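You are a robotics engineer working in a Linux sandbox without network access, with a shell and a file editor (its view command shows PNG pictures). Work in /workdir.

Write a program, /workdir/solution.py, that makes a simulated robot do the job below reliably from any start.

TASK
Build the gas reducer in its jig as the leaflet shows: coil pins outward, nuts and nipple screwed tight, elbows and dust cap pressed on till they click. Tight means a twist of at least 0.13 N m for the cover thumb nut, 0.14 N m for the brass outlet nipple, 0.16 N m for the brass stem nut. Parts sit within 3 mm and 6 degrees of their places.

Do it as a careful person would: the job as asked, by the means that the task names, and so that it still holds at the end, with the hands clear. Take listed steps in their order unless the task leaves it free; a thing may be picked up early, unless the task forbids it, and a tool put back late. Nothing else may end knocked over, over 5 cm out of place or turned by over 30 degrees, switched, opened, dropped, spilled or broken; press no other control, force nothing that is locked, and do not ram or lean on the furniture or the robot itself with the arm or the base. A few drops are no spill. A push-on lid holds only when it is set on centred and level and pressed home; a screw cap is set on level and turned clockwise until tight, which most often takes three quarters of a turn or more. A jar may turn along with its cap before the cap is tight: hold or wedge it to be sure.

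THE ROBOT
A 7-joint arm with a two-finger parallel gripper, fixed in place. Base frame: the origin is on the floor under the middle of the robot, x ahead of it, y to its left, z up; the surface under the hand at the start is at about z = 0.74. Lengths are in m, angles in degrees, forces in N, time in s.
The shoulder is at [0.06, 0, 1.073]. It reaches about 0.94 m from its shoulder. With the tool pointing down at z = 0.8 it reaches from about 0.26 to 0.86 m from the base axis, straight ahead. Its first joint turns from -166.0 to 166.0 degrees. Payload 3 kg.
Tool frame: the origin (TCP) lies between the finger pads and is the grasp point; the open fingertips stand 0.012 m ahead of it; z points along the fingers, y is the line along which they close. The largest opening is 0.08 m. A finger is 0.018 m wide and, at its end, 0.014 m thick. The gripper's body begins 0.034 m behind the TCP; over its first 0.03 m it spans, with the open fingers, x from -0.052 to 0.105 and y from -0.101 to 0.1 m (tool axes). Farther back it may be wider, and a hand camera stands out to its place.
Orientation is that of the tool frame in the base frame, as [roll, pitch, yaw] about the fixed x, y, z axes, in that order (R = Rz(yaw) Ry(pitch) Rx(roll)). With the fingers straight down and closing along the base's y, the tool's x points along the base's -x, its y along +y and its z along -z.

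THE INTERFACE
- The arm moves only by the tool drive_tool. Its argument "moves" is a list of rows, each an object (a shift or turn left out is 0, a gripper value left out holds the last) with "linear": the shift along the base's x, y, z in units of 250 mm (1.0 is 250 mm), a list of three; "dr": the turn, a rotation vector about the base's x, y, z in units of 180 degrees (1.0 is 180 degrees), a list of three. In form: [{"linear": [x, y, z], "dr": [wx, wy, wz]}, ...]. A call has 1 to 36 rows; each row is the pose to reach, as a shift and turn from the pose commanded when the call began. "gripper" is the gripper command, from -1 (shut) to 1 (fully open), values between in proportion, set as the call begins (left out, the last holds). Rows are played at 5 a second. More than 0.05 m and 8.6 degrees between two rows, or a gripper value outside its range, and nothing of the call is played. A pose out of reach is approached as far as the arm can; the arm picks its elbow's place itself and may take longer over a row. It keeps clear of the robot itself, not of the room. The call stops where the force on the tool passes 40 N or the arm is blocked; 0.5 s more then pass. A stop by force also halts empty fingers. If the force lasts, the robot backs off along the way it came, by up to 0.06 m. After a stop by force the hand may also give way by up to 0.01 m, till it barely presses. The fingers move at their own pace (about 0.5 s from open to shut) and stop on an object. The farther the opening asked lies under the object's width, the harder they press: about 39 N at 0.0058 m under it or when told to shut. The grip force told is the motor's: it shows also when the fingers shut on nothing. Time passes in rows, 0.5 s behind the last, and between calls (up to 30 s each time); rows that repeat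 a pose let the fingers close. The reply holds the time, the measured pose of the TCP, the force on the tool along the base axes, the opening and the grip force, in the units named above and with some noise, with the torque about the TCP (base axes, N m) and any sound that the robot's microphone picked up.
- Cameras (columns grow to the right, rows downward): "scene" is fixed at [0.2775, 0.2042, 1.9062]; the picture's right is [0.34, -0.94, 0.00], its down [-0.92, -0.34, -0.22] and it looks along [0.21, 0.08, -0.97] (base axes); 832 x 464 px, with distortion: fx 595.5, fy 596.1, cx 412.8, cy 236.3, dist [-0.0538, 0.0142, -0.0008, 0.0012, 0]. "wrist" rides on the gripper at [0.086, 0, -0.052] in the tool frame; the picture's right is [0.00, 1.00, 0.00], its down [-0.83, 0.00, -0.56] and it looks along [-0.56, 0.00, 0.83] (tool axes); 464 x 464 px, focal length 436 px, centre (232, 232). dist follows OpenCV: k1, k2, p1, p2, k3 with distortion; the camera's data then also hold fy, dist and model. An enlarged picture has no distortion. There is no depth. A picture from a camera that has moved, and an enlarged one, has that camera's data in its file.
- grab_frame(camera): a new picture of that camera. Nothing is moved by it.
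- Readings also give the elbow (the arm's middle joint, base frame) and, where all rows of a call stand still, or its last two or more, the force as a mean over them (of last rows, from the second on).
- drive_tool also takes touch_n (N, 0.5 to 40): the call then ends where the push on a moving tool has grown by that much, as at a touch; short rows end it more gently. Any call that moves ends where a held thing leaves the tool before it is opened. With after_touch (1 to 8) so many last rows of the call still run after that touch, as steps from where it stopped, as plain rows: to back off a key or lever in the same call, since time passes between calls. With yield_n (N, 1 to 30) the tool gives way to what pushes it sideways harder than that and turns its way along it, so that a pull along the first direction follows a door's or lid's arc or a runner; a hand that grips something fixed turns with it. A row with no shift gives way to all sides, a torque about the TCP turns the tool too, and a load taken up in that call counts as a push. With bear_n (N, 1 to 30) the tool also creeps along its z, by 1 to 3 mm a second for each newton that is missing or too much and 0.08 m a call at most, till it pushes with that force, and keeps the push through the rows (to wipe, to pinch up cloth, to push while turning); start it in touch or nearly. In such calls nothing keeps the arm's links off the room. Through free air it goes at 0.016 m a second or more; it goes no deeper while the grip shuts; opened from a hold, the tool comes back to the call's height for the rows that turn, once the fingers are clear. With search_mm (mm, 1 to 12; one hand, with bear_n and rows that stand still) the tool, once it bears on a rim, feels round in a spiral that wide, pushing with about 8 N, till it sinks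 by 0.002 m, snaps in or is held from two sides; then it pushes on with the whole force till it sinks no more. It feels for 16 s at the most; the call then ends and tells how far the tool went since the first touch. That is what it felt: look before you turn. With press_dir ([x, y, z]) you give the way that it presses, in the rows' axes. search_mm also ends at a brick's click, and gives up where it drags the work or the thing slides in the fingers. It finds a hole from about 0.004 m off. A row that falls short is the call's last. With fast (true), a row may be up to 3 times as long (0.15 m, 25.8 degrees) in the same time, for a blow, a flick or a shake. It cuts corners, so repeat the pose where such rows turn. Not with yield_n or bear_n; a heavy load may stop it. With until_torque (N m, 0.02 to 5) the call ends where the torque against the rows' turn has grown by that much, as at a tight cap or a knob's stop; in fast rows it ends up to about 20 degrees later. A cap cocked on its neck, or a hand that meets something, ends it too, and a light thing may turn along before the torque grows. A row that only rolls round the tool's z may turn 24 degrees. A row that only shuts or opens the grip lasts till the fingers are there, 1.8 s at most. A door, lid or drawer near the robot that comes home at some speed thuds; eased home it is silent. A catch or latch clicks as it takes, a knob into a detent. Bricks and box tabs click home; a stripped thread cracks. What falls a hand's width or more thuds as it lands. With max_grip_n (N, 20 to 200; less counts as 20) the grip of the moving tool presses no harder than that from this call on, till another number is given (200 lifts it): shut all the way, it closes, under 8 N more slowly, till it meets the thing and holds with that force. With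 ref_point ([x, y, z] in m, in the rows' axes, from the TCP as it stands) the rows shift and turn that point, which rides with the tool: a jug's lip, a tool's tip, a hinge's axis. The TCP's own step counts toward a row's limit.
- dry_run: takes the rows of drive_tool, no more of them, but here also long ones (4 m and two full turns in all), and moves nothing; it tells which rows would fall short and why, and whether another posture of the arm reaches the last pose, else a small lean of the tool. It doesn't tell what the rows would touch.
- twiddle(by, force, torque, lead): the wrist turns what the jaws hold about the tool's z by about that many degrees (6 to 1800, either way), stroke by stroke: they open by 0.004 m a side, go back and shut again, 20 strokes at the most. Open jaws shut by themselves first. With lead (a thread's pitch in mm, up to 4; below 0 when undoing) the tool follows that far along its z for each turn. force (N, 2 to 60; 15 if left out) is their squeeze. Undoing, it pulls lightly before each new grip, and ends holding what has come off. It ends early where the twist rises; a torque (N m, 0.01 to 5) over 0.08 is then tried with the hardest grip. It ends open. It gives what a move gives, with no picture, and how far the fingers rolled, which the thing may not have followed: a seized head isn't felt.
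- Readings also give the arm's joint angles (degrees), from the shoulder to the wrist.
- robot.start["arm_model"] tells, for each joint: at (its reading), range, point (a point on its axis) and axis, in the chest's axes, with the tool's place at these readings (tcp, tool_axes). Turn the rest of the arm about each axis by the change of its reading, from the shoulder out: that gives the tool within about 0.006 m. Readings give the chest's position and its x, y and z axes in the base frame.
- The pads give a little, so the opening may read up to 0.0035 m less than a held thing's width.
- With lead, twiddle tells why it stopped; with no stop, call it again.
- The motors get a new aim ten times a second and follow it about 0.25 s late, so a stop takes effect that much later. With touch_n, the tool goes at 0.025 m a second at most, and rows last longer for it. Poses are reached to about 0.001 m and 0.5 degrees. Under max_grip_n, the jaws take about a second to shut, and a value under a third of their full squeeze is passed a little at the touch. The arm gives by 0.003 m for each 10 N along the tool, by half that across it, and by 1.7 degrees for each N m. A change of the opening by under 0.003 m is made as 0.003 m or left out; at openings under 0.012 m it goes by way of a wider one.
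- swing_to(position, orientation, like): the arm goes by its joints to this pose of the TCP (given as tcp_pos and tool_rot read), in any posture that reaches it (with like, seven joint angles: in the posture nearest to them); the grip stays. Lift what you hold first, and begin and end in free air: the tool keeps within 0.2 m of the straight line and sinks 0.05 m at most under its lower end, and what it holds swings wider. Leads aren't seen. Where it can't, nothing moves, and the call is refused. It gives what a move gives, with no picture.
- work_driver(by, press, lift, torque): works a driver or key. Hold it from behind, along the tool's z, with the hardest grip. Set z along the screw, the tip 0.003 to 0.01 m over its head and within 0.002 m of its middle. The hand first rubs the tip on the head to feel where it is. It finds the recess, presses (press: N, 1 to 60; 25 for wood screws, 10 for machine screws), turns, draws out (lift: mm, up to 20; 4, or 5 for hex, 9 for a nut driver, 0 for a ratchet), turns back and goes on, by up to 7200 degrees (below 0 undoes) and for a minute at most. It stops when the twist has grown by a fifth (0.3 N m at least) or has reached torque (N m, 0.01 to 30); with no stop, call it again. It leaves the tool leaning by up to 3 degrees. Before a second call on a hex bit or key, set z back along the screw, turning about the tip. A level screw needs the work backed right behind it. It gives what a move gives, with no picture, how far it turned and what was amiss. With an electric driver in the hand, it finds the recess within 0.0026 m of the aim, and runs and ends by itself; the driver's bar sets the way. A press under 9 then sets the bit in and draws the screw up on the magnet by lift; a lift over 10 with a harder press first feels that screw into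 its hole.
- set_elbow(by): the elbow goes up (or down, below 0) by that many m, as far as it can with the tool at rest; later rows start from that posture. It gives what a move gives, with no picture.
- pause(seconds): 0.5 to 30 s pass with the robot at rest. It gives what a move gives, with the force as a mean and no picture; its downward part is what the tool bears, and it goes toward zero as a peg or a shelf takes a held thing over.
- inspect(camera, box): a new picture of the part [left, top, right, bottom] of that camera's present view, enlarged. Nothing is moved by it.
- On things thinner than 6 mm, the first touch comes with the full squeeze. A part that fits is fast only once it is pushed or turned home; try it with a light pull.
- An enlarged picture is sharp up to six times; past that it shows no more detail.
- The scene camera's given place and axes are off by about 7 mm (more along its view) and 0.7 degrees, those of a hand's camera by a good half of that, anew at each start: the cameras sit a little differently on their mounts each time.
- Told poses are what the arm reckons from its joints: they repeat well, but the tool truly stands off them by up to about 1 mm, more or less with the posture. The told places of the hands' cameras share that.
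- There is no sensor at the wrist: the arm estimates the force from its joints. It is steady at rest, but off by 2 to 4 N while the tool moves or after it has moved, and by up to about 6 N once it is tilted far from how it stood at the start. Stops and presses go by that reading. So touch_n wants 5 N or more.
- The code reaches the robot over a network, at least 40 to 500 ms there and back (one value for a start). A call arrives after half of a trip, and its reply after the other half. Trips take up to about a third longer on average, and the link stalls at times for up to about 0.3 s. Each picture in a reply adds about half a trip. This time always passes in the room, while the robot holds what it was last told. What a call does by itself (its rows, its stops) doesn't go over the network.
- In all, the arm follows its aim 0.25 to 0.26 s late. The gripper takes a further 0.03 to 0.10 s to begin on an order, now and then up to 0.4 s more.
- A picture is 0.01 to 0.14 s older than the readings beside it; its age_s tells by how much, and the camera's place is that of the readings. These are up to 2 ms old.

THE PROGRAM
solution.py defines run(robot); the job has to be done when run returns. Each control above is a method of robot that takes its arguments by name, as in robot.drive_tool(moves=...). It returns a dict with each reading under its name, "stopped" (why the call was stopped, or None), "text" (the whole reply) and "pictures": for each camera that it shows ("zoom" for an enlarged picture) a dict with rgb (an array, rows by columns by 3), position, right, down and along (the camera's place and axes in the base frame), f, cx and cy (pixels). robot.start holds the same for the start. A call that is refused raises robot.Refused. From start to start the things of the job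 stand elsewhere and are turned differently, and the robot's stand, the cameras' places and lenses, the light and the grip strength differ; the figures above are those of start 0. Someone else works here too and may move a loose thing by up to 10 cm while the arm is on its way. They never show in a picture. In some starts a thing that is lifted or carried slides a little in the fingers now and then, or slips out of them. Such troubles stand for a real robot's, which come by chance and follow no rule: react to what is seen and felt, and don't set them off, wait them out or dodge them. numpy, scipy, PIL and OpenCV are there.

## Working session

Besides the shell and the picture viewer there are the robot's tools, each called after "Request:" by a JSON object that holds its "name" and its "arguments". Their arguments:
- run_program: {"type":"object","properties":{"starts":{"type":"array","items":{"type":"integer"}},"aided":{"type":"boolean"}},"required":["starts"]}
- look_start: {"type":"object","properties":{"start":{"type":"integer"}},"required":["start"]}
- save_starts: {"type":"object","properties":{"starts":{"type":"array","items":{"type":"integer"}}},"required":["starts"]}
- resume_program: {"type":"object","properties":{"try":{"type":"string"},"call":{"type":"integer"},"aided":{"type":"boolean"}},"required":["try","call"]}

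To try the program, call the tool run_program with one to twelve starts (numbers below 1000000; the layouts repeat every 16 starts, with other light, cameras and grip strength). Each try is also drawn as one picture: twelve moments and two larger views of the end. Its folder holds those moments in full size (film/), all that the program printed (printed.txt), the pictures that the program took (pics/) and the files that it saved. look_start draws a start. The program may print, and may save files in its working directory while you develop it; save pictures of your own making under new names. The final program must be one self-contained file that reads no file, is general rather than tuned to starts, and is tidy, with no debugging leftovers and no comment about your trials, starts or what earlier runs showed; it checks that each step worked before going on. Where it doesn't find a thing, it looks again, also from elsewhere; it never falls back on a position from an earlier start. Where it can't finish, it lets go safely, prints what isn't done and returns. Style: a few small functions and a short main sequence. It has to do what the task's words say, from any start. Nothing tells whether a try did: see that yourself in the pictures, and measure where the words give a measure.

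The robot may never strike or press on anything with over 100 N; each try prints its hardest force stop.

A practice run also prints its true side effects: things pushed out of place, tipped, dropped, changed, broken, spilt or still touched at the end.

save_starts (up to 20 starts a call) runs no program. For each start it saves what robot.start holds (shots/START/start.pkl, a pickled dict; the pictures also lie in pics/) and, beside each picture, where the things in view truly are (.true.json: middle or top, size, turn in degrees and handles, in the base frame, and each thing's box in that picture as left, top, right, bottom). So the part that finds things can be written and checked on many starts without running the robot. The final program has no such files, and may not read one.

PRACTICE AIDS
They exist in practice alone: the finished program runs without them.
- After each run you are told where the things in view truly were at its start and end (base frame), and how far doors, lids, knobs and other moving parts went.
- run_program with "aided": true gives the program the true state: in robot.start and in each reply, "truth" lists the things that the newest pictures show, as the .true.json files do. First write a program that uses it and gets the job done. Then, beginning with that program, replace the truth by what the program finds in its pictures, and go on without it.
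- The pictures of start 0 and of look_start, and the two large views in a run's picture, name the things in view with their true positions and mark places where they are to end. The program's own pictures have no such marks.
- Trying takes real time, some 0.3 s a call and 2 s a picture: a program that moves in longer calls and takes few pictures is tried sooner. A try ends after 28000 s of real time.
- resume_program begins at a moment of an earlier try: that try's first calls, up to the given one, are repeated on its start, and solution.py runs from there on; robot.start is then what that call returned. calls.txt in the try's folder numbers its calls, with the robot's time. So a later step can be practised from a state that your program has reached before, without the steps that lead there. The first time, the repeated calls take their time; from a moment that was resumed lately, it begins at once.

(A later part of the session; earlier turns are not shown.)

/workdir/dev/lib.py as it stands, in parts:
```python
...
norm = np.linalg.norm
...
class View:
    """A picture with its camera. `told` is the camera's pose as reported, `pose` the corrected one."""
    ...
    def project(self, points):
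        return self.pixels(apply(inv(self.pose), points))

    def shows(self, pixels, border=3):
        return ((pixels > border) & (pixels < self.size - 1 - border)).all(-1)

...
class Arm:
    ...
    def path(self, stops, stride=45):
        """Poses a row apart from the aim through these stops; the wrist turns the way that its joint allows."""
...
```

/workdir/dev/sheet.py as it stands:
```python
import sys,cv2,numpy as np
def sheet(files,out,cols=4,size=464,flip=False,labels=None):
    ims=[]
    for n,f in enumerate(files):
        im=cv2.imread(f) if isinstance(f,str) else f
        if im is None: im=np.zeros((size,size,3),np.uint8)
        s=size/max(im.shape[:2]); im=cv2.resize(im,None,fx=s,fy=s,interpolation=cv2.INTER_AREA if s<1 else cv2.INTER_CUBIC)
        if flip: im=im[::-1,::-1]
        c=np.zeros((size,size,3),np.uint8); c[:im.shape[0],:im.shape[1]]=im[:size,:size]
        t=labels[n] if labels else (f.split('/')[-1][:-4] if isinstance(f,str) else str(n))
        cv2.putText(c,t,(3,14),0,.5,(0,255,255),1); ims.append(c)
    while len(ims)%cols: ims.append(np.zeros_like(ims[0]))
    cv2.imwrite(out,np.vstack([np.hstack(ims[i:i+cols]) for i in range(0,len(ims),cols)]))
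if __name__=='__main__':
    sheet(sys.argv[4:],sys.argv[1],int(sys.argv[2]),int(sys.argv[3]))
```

```bash
cd /workdir; grep -v "drive {'gripper': \(1.0\|-0\)" runs/013*/log.txt | cut -c1-330
```

```text
    drive {'until_torque': 0.1, 'gripper': -1.0} t 157.5 [495.  498.8 823.4] F [-1.3, -0.8, 0.5] gap 18.0 38.4 j [ 89  52 -46  98  47  52  98] 
  z 83.39999999999998 [0.19, -0.08, -0.09]
    drive {'until_torque': 0.1, 'gripper': -1.0} t 166.3 [495.  498.7 821.7] F [-0.4, -0.8, -3.4] gap 19.1 39.0 j [ 87  50 -44  98  44  50  83] 
  z 81.69999999999993 [0.22, -0.09, -0.1]
    drive {'until_torque': 0.1, 'gripper': -1.0} t 175.0 [494.9 499.1 821.3] F [-0.9, 0.3, 0.1] gap 18.0 39.2 j [ 77  44 -31  99  30  45   7] stopped in row 13: the torque grew by the amount asked; the commanded pose is now the measured one
  z 81.30000000000007 [-0.03, -0.07, 0.0]
    twidd {'by': 180, 'force': 15, 'torque': 0.2, 'lead': 1} t 192.0 [495.6 499.4 822.1] F [-0.7, 0.0, 1.2] gap 29.2 0.1 j [ 64  40 -16 100  16  42  16] fingers rolled: 180.0 | strokes: 3
[0.13, -0.03, -0.1]
  m1 d [ 0.43 -0.88  4.54] [-0.69 -0.13  0.  ] match 0.68
 final [-52.02  52.66  67.04]
== copper washer
 ways 220 0.4 lean [31. -0.  0.] held [ 0.   0.  12.2] yaw there 30.000000000000004
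  m2 d [ 0.52  0.3  -0.  ] [-0.  0.  0.] match 0.8
    drive {'touch_n': 8} t 201.9 [636.8 266.7 781.5] F [-0.7, 0.0, -0.5] gap 32.4 0.0 j [ 40  41 -16 106  18  35 -18] 
    drive {'gripper': -1.0} t 203.1 [636.8 266.7 781.2] F [-1.2, -0.7, 1.2] gap 22.3 39.2 j [ 40  42 -16 106  18  35 -18] 
  m3 d [-1.66 -0.32 -0.75] [-0.09  2.11  0.01] match 0.74
 off [0.19 0.24 0.1 ] [0.1  0.19 0.1 ]
    drive {'touch_n': 8} t 208.2 [423.7 354.5 800.8] F [-0.1, -1.2, 0.7] gap 22.3 39.1 j [ 62  24 -15 136  16  20   3] 
 placed [ -0.04 -97.7   49.1 ]
  m4 d [-0.07  0.06  0.5 ] [ 3.49 -0.21 -0.01] match 0.8
 final [ -0.14 -97.98  46.51]
== dust cap
 ways 144 0.3 lean [105.  -0.  -0.] held [-0.  0. 19.] yaw there 105.00000000000001
  m5 d [0.38 0.79 0.01] [-0. -0. -0.] match 0.51
    drive {'touch_n': 8} t 218.0 [495.5 113.7 757.9] F [-0.8, -0.7, -0.5] gap 35.6 0.0 j [  24   25   -7  144   15   12 -102] 
    drive {'gripper': -1.0} t 219.2 [495.6 113.6 758.7] F [-1.1, -1.2, -0.1] gap 27.7 39.0 j [  24   25   -7  144   15   12 -102] 
  m6 d [-0.99 -0.83 -0.79] [-1.41  1.03  0.02] match 0.67
 off [-0.18 -0.34 13.63] [-0.1  -0.12  0.06]
    drive {'touch_n': 8} t 225.4 [560.9 357.2 799.7] F [-1.3, 0.0, 2.2] gap 27.7 38.9 j [ 42  35  -6 113   8  31 -75] stopped in row 5: TOUCH
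 placed [93.69  0.06 42.63]
    drive {'bear_n': 25} t 228.3 [561.4 357.3 798.4] F [-8.2, -6.3, 23.8] gap 27.7 38.9 j [ 42  35  -6 113   8  30 -75] heard: snap
  m7 d [1.34 0.61 0.18] [-0.06  0.61 -0.01] match 0.58
 final [94.12  1.34 42.82]
== coil
 ways 2 0.0 lean [-173.    0.    0.] held [-0. -0. 33.] yaw there 135.00000000000003
  m8 d [-0.12  0.39  0.  ] [-0.   -0.   -0.17] match 0.76
    drive {'gripper': 0.07} t 237.9 [459.9 169.3 799.1] F [-1.6, -1.5, -0.2] gap 42.8 0.0 j [  20   16    2  149   -1   16 -163] 
    drive {'touch_n': 8} t 239.6 [459.6 169.6 773. ] F [-0.8, 0.8, 0.2] gap 42.8 0.2 j [  22   21    1  148   -3   11 -161] 
    drive {'gripper': -1.0} t 240.8 [459.6 169.5 773.1] F [-0.9, 0.7, 0.1] gap 35.6 38.6 j [  22   21    1  148   -3   11 -161] 
  m9 d [-0.73 -1.02  0.22] [-0.76  1.61  0.02] match 0.69
 off [ 0.41  0.02 50.21] [ 0.02 -0.17  0.11]
    drive {'touch_n': 8} t 250.0 [422.9 496.8 819.8] F [1.2, 1.8, 2.7] gap 35.6 39.3 j [ 45  33   9 113  -7  34 -77] 
 placed [-102.32    0.78   46.61]
    drive {'gripper': 0.07} t 251.6 [422.9 496.8 819.6] F [-1.0, -0.6, 0.3] gap 42.8 0.2 j [ 45  33   9 113  -7  34 -77] 
  m10 d [ 0.38  0.56 -0.2 ] [0.11 0.1  0.43] match 0.67
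 final [-102.17    0.7    45.79]
== steel washer
 ways 400 0.5 lean [121.  -0.   0.] held [ 0.    0.   10.42] yaw there 119.99999999999997
  m11 d [ 0.18  0.62 -0.01] [-0. -0.  0.] match 0.79
    drive {'touch_n': 8} t 261.6 [675.6 230.2 779. ] F [0.0, 0.2, -1.2] gap 30.6 0.1 j [  19   43    1  100   -1   37 -100] 
    drive {'gripper': -1.0} t 262.7 [675.4 230.5 779. ] F [0.2, 0.3, -0.8] gap 21.2 39.0 j [  20   43    1  101   -1   37 -100] 
  m12 d [ 0.74 -0.12 -0.09] [ 0.92 -0.86 -0.  ] match 0.68
 off [0.82 0.53 0.48] [ 0.26 -0.34 -0.2 ]
    drive {'touch_n': 8} t 268.7 [422.9 497.1 838.5] F [-0.9, 0.1, 2.7] gap 21.2 39.0 j [ 48  31   6 112  -6  38 -62] 
 placed [-102.01    0.45   88.59]
  m13 d [-0.04  0.11  0.5 ] [ 0.03  0.4  -0.  ] match 0.75
 final [-102.09    0.06   85.51]
```

```bash
cd /workdir; ls -l --time-style=full-iso runs/013_start0/ | awk '{print $7,$9}' | cut -c1-8,19- | tr '\n' ' '; python3 dev/sheet.py pics/s.png 4 400 runs/013_start0/m0{01,02,03,04,06,07,09,10,11,12,13}.jpg
```

```text
  00:00:00 calls.txt 20:15:23 film 00:00:00 film.png 20:15:06 log.txt 20:12:15 m001.jpg 20:12:20 m002.jpg 20:12:33 m003.jpg 20:12:46 m004.jpg 20:12:51 m005.jpg 20:13:04 m006.jpg 20:13:43 m007.jpg 20:13:47 m008.jpg 20:13:58 m009.jpg 20:14:22 m010.jpg 20:14:26 m011.jpg 20:14:39 m012.jpg 20:15:06 m013.jpg 20:15:06 pics 20:05:21 printed.txt 20:05:21 solution.py 
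```

View /workdir/pics/s.png

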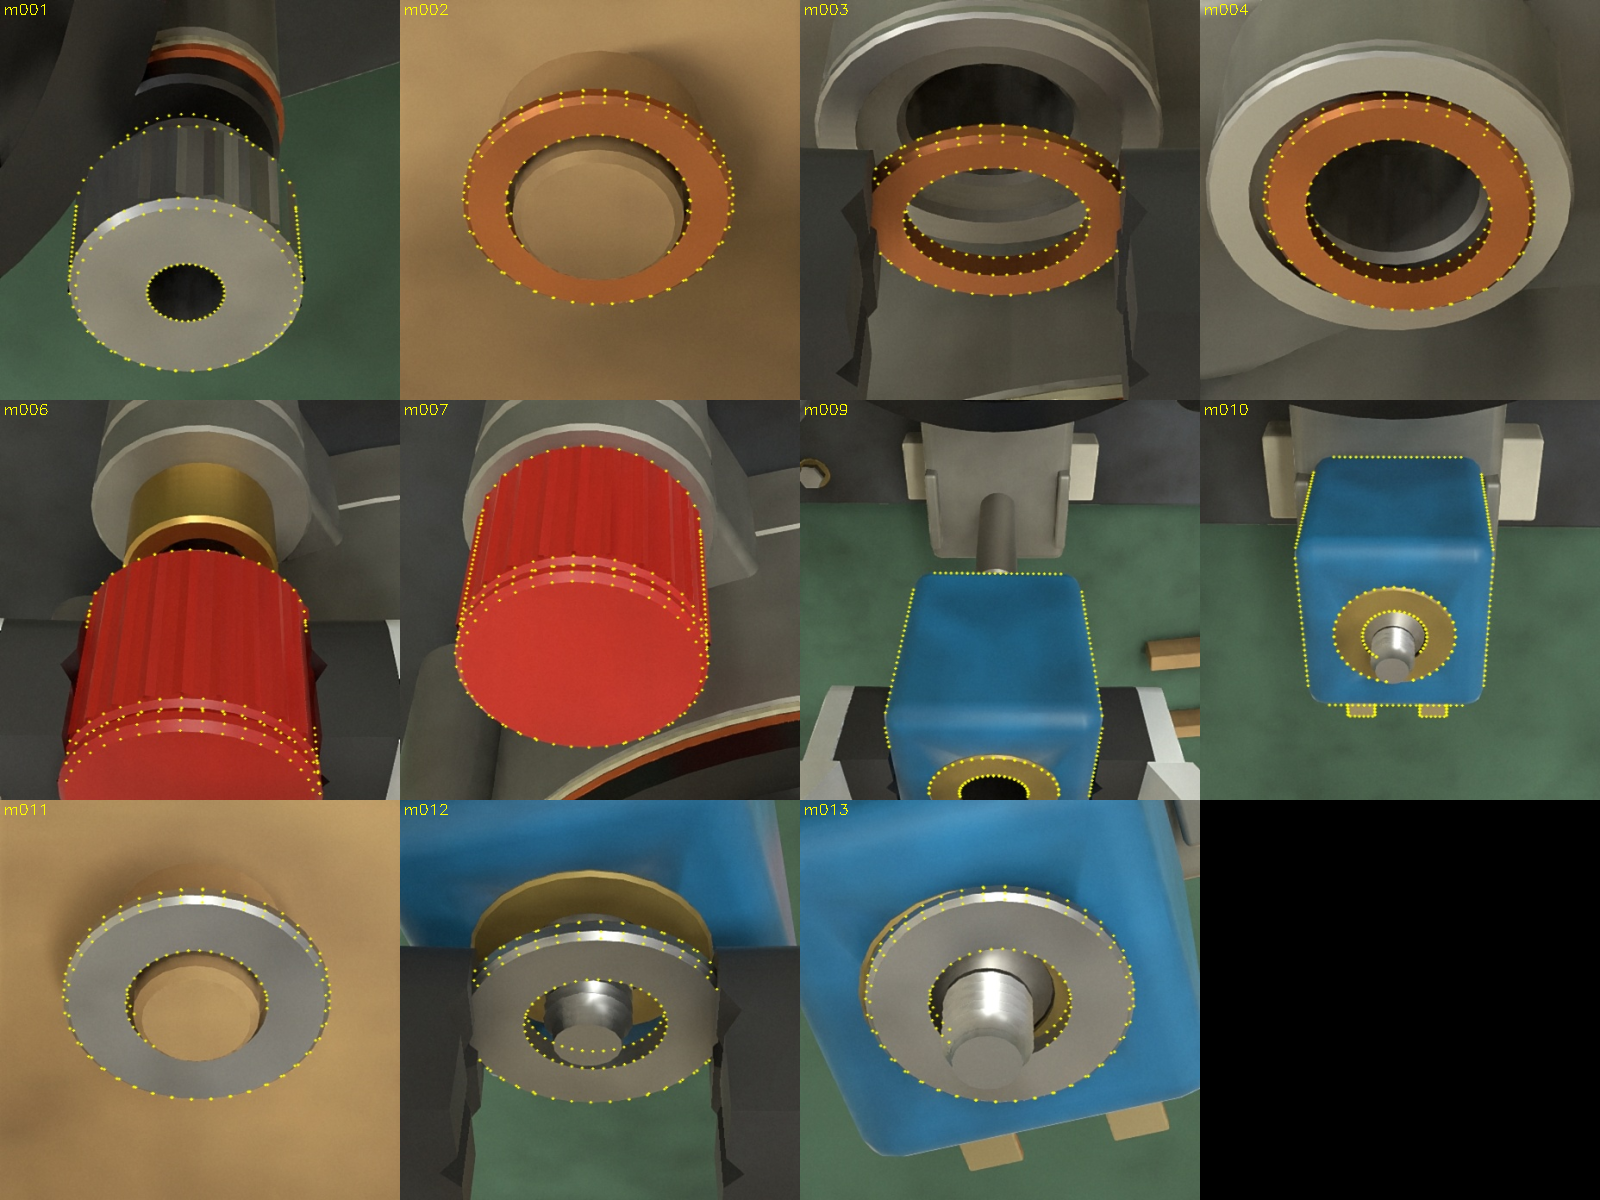

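```bash
cd /workdir
cat > /tmp/t.py <<'E'
import sys; sys.path.insert(0,'/workdir/dev')
from tools import *
import json
np.set_printoptions(precision=2,suppress=True,linewidth=200)
def chroma(rgb):
    l=np.log(cv2.GaussianBlur(rgb.astype(np.float32),(0,0),.7)+6); return l[...,[0,2]]-l[...,1:2], l[...,1]
ims=[]; stats={}
for k in (2,5,6,7):
    S=pickle.load(open(f'/workdir/runs/012_start{k}/sweep.pkl','rb'))
    C=np.concatenate([chroma(p['rgb'])[0].reshape(-1,2) for p in S]); g=C[(C[:,0]<-.1)&(C[:,1]<-.02)]
    t=np.median(g,0); print(k,t,np.percentile(g-t,[2,10,90,98],axis=0).T)
    T=json.load(open(f'/workdir/shots/{k}/pics/000_scene.true.json'))['things']
    for i,p in enumerate(S):
        v=View(p); c,l=chroma(p['rgb']); d=norm(c-t,axis=2); tl=np.median(l[d<.08]) if (d<.08).any() else 0
        if i in(7,8) : ims.append(cv2.applyColorMap(np.clip(d*600,0,255).astype(np.uint8),cv2.COLORMAP_JET))
        for th in T:
            u=v.project(np.array(th['centre'])*1000)
            if v.shows(u,40) and u[1]<330:
                m=np.zeros(d.shape,np.uint8); cv2.circle(m,tuple(u.astype(int)),int(max(th['size'])*1000*.55+6),1,-1); m=(m>0)&(d>.16)
                if m.sum()>20: stats.setdefault(th['name'],[]).append([*np.median(c[m]-t,0),np.median(l[m])-tl,np.percentile(l[m],80)-tl,m.sum()])
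for n,s in stats.items(): print(n.ljust(22),np.percentile(s,[0,50,100],axis=0).T.ravel())
sheet(ims,'/workdir/pics/s.png',4,400,flip=True)
E
python3 /tmp/t.py
```

```text
2 [-0.21 -0.18] [[-0.05 -0.03  0.03  0.06]
 [-0.05 -0.03  0.03  0.04]]
5 [-0.28 -0.12] [[-0.03 -0.02  0.03  0.08]
 [-0.03 -0.02  0.02  0.03]]
6 [-0.22 -0.2 ] [[-0.03 -0.02  0.03  0.05]
 [-0.03 -0.02  0.02  0.03]]
7 [-0.21 -0.17] [[-0.03 -0.02  0.03  0.05]
 [-0.04 -0.02  0.02  0.03]]
rocker lever           [   0.34    0.35    0.37   -0.3    -0.26   -0.23    0.08    0.39    0.5     0.23    0.46    0.58 1361.   1562.   1924.  ]
brass valve seat       [  0.23   0.38   0.44  -0.39  -0.34  -0.18   0.13   0.39   0.68   0.2    0.55   0.97 231.   332.   394.  ]
narrow lever spring    [  0.2    0.21   0.23   0.11   0.12   0.14   0.05   0.12   0.31   0.19   0.26   0.65 158.   210.   258.  ]
cover thumb nut        [  0.21   0.23   0.25   0.09   0.15   0.17   0.14   0.51   0.85   0.18   0.59   0.93 317.   431.   530.  ]
blue reducer coil      [  -0.28   -0.24   -0.16    0.34    0.38    0.4     0.12    0.16    0.32    0.23    0.27    0.47 2374.   2866.   3416.  ]
domed cover            [    0.27     0.27     0.28     0.07     0.08     0.09    -0.71    -0.7     -0.69    -0.6     -0.59    -0.58 12896.   14569.5  15256.  ]
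lugged cover gasket    [    0.26     0.27     0.27    -0.05    -0.03    -0.02     0.38     0.46     0.51     0.67     0.74     0.81  9597.   11133.   11668.  ]
main diaphragm         [    0.87     0.87     0.89    -0.37    -0.35    -0.33     0.02     0.05     0.08     0.21     0.25     0.28 14385.   15276.5  16711.  ]
wide cover spring      [  0.21   0.22   0.23   0.1    0.13   0.14  -0.03   0.1    0.16   0.12   0.26   0.52 259.   391.5  522.  ]
copper outlet washer   [   0.45    0.47    0.51   -0.21   -0.19   -0.18    0.08    0.08    0.15    0.24    0.34    0.36 1129.   1129.   1129.  ]
gauze inlet strainer   [  0.32   0.35   0.37  -0.35  -0.33  -0.28  -0.2   -0.15   0.15   0.16   0.31   0.51 291.   361.5  379.  ]
steel coil washer      [   0.39    0.4     0.42   -0.13   -0.08   -0.06    0.18    0.23    0.28    0.24    0.3     0.37 1129.   1129.   1129.  ]
water elbow            [   0.26    0.27    0.28    0.06    0.08    0.11   -0.7    -0.63   -0.63   -0.55   -0.3     0.26 1268.   1525.   1621.  ]
```

View /workdir/pics/s.png

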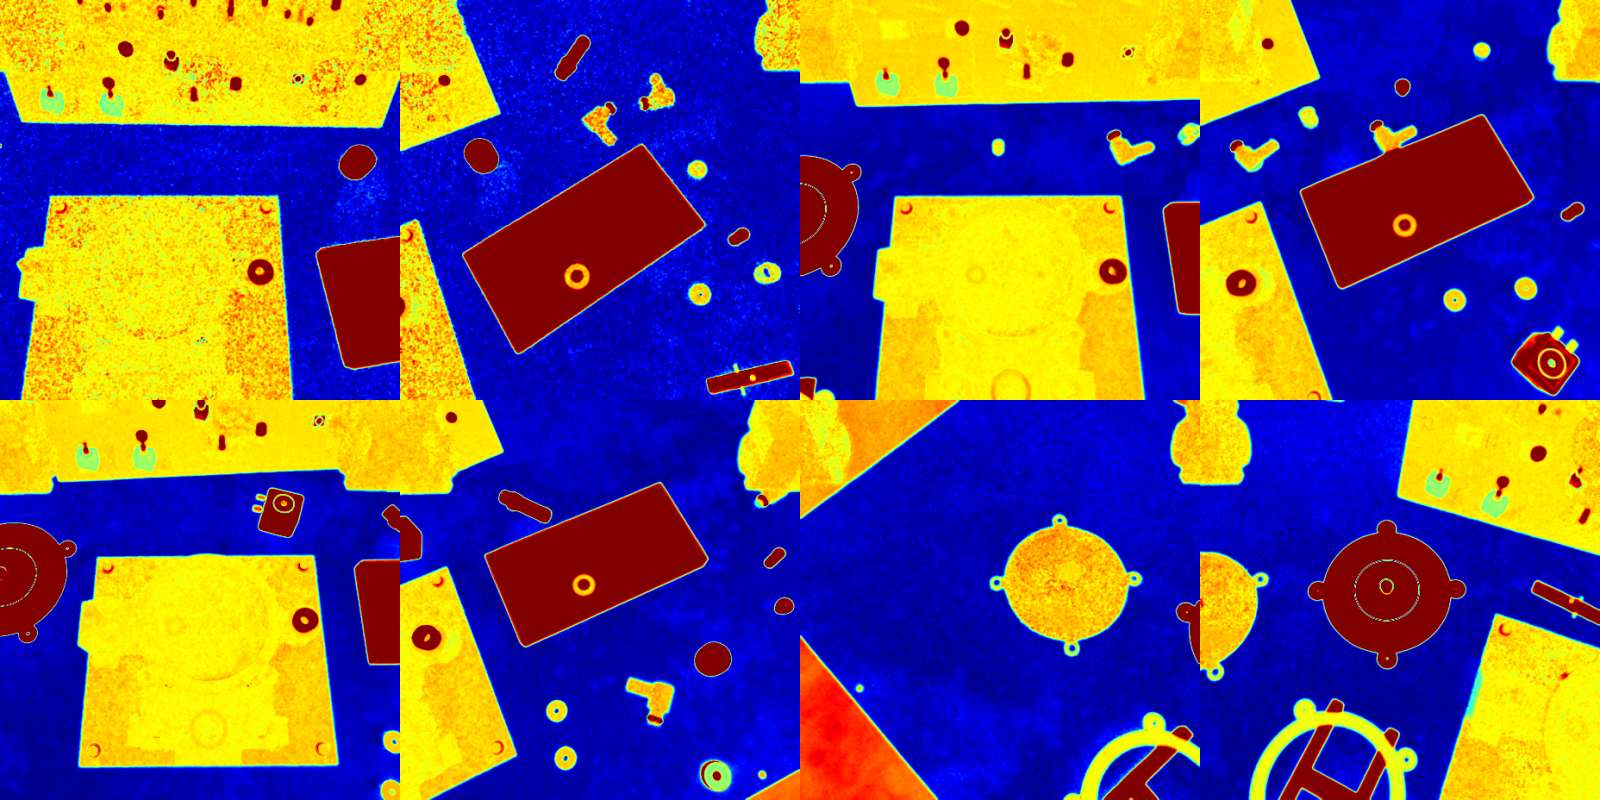

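```bash
cd /workdir && ls && wc -l src/*.py dev/*.py && cat src/a_geometry.py src/b_solids.py
```

```text
dev
pics
runs
shots
solution.py
src
start0
    73 src/a_geometry.py
   155 src/b_solids.py
   112 src/c_parts.py
   145 src/d_fitting.py
   116 src/e_arm.py
    97 src/f_bench.py
    63 src/g_work.py
    54 dev/base0.py
    24 dev/fit2.py
    24 dev/fit3.py
    42 dev/fitjig.py
     8 dev/fitjig2.py
    56 dev/fitparts.py
    14 dev/hand.py
    40 dev/hooks.py
    17 dev/leaf.py
   761 dev/lib.py
    27 dev/meas.py
    15 dev/sheet.py
    36 dev/t1.py
    13 dev/t1a.py
    39 dev/t1b.py
    12 dev/t2.py
    46 dev/tools.py
    25 dev/tri.py
  2014 total
"""Builds the gas reducer in its jig, step by step as its leaflet shows.

Lengths are in mm and angles in degrees; a pose is a 4x4 matrix. Every part has a small solid model that is
fitted to the wrist camera's pictures: on the bench, in the fingers and in its final place.
"""
import functools
import itertools
from dataclasses import dataclass, field

import cv2
import numpy as np
from scipy.spatial.transform import Rotation


class Trouble(Exception):
    """A step did not work out."""


# ---------------------------------------------------------------- poses

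inv = np.linalg.inv
norm = np.linalg.norm


def shift(x=0.0, y=0.0, z=0.0):
    pose = np.eye(4)
    pose[:3, 3] = x, y, z
    return pose


def turn(x=0.0, y=0.0, z=0.0):
    """The pose of a rotation vector."""
    pose = np.eye(4)
    pose[:3, :3] = cv2.Rodrigues(np.radians([x, y, z]))[0]
    return pose


def nudge(six):
    return shift(*six[:3]) @ turn(*six[3:6])


def turn_of(pose):
    return Rotation.from_matrix(pose[:3, :3]).as_rotvec(degrees=True)


def apply(pose, points):
    return np.asarray(points) @ pose[:3, :3].T + pose[:3, 3]


def unit(v):
    return v / (norm(v, axis=-1, keepdims=True) + 1e-12)


def heading(v):
    return np.degrees(np.arctan2(v[1], v[0]))


def angle(a, b):
    return np.degrees(np.arccos(np.clip(unit(a) @ unit(b), -1, 1)))


def wrap(a, period=360):
    return (a + period / 2) % period - period / 2


def downward(yaw, pitch=0.0, roll=0.0):
    """A tool that points down; the camera looks the way of `yaw`, and a positive pitch raises it."""
    return turn(z=yaw) @ turn(y=pitch) @ turn(x=roll) @ turn(y=180)


def leaning(tool):
    """The yaw, pitch and roll of a tool pose, as `downward` takes them."""
    return Rotation.from_matrix((tool @ turn(y=180))[:3, :3]).as_euler('ZYX', degrees=True)


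# ---------------------------------------------------------------- solids

def steps_between(a, b, step):
    return np.linspace(a, b, int(norm(np.subtract(b, a)) / step) + 2)


def along_line(a, b, gap=1.0):
    """Points on a straight edge, with their tangents."""
    count = int(np.clip(norm(b - a) / gap + 0.37, 1, 24))
    points = a + np.outer((np.arange(count) + 0.5) / count, b - a)
    return points, np.tile(unit(b - a), (count, 1))


def ring(radius, height, count):
    a = np.arange(count) * 2 * np.pi / count
    return np.stack([radius * np.cos(a), radius * np.sin(a), np.full(count, float(height))], 1)


class Lathe:
    """A turned solid: its outer and inner profile as (radius, height) from the bottom up."""

    def __init__(self, outer, inner=()):
        self.outer, self.inner = np.array(outer, float), np.array(inner, float).reshape(-1, 2)
        radius = self.outer[:, 0].max()
        self.low, self.high = np.array([-radius, -radius, outer[0][1]]), np.array([radius, radius, outer[-1][1]])

    def contains(self, p, margin):
        r, h = np.hypot(p[:, 0], p[:, 1]), p[:, 2]
        within = r < np.interp(h, self.outer[:, 1], self.outer[:, 0]) + margin
        if len(self.inner):
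            within &= r > np.interp(h, self.inner[:, 1], self.inner[:, 0], left=-99, right=-99) - margin
        return within

    def edges(self, eye):
        for r, h in np.vstack([self.outer, self.inner]):
            points = ring(r, h, 120 if r > 25 else 40)
            yield points, unit(np.cross([0, 0, 1], points))
        for (r0, h0), (r1, h1) in zip(self.outer, self.outer[1:]):
            if h1 - h0 > 1.5:
                cosine = (r0 + (eye[2] - h0) * (r1 - r0) / (h1 - h0)) / (norm(eye[:2]) + 1e-9)
                for side in (-1, 1) if abs(cosine) < 1 else ():
                    a = np.radians(heading(eye)) + side * np.arccos(cosine)
                    way = np.array([np.cos(a), np.sin(a)])
                    yield along_line(np.append(r0 * way, h0), np.append(r1 * way, h1), 0.6)

    @functools.cache
    def skin(self, step):
        back = self.inner[::-1] if len(self.inner) else self.outer[[-1, 0]] * (0, 1)
        profile = np.vstack([self.outer, back, self.outer[:1]])
        return np.vstack([ring(r, h, int(6.3 * r / step) + 1)
                          for a, b in zip(profile, profile[1:]) for r, h in steps_between(a, b, step)])


class Spring(Lathe):
    """A helix of round wire with flat ends; it takes up the room of a tube."""

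    def __init__(self, radius, height, turns, wire, flat=0.5):
        super().__init__([(radius + wire, 0), (radius + wire, height)])
        a = np.radians(np.arange(0, 360 * turns, 12))
        rise = np.interp(a / (2 * np.pi), [flat, turns - flat], [wire, height - wire])
        self.path = np.stack([radius * np.cos(a), radius * np.sin(a), rise], 1)
        self.wire = wire

    def contains(self, p, margin):
        return super().contains(p, margin) & (margin > 0)

    def edges(self, eye):
        tangents = unit(np.gradient(self.path, axis=0))
        across = unit(np.cross(tangents, eye - self.path)) * self.wire
        return [(self.path + across, tangents), (self.path - across, tangents)]


class Block:
    """A box, given by its spans along x, y and z; its edges may be rounded."""

    def __init__(self, spans, rounding):
        self.low, self.high = np.array(spans, float).T
        self.rounding, self.core = rounding, (self.low + rounding, self.high - rounding)
        self.corners = np.array(list(itertools.product(*zip(*self.core))))

    def contains(self, p, margin):
        return norm(p - np.clip(p, *self.core), axis=1) <= max(self.rounding + margin, 0)

    def edges(self, eye):
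        for i, k in itertools.product(range(8), (1, 2, 4)):
            if not i & k:
                points, tangents = along_line(self.corners[i], self.corners[i + k])
                for side in {-self.rounding, self.rounding}:
                    yield points + side * unit(np.cross(tangents, eye - points)), tangents

    @functools.cache
    def skin(self, step):
        spans = [steps_between(a, b, step) for a, b in zip(self.low, self.high)]
        faces = [np.meshgrid(*(span[[0, -1]] if i == k else span for i, span in enumerate(spans))) for k in range(3)]
        return np.vstack([np.reshape(face, (3, -1)).T for face in faces])


class Shape:
    """Solids at their poses. Those that are not `drawn` hide things and take up room, but give no edges."""

    def __init__(self, solids=()):
        self.solids = list(solids)

    def __add__(self, other):
        return Shape(self.solids + other.solids)

    def at(self, pose):
        return Shape((solid, pose @ own, drawn) for solid, own, drawn in self.solids)

    def plain(self):
        return Shape((solid, own, False) for solid, own, _ in self.solids)

    def contains(self, points, margin):
        hit = np.zeros(len(points), bool)
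        for solid, own, _ in self.solids:
            p = (points - own[:3, 3]) @ own[:3, :3]
            near = np.flatnonzero(((p > solid.low - margin) & (p < solid.high + margin)).all(1))
            hit[near] |= solid.contains(p[near], margin)
        return hit

    def edges(self, eye):
        """Points and tangents of all edges and outlines, for an eye at that place."""
        points, tangents = [], []
        for solid, own, drawn in self.solids:
            for p, t in solid.edges(apply(inv(own), eye)) if drawn else ():
                points.append(apply(own, p))
                tangents.append(t @ own[:3, :3].T)
        return np.vstack(points), np.vstack(tangents)

    def hides(self, points, eye):
        steps = np.geomspace(0.5, min(130, 0.8 * norm(points - eye, axis=1).min()), 40)
        rays = points[:, None] + steps[:, None] * unit(eye - points)[:, None]
        return self.contains(rays.reshape(-1, 3), -0.12).reshape(len(points), -1).any(1)

    def skin(self, step):
        """Points all over the surface, that far apart."""
        return np.vstack([apply(own, solid.skin(step)) for solid, own, _ in self.solids])


def one(solid):
    return Shape([(solid, np.eye(4), True)])


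def lathe(outer, inner=(), x=0, y=0):
    return one(Lathe(outer, inner)).at(shift(x, y))


def block(*spans, rounding=0):
    return one(Block(spans, rounding))


def join(shapes):
    return sum(shapes, Shape())
```

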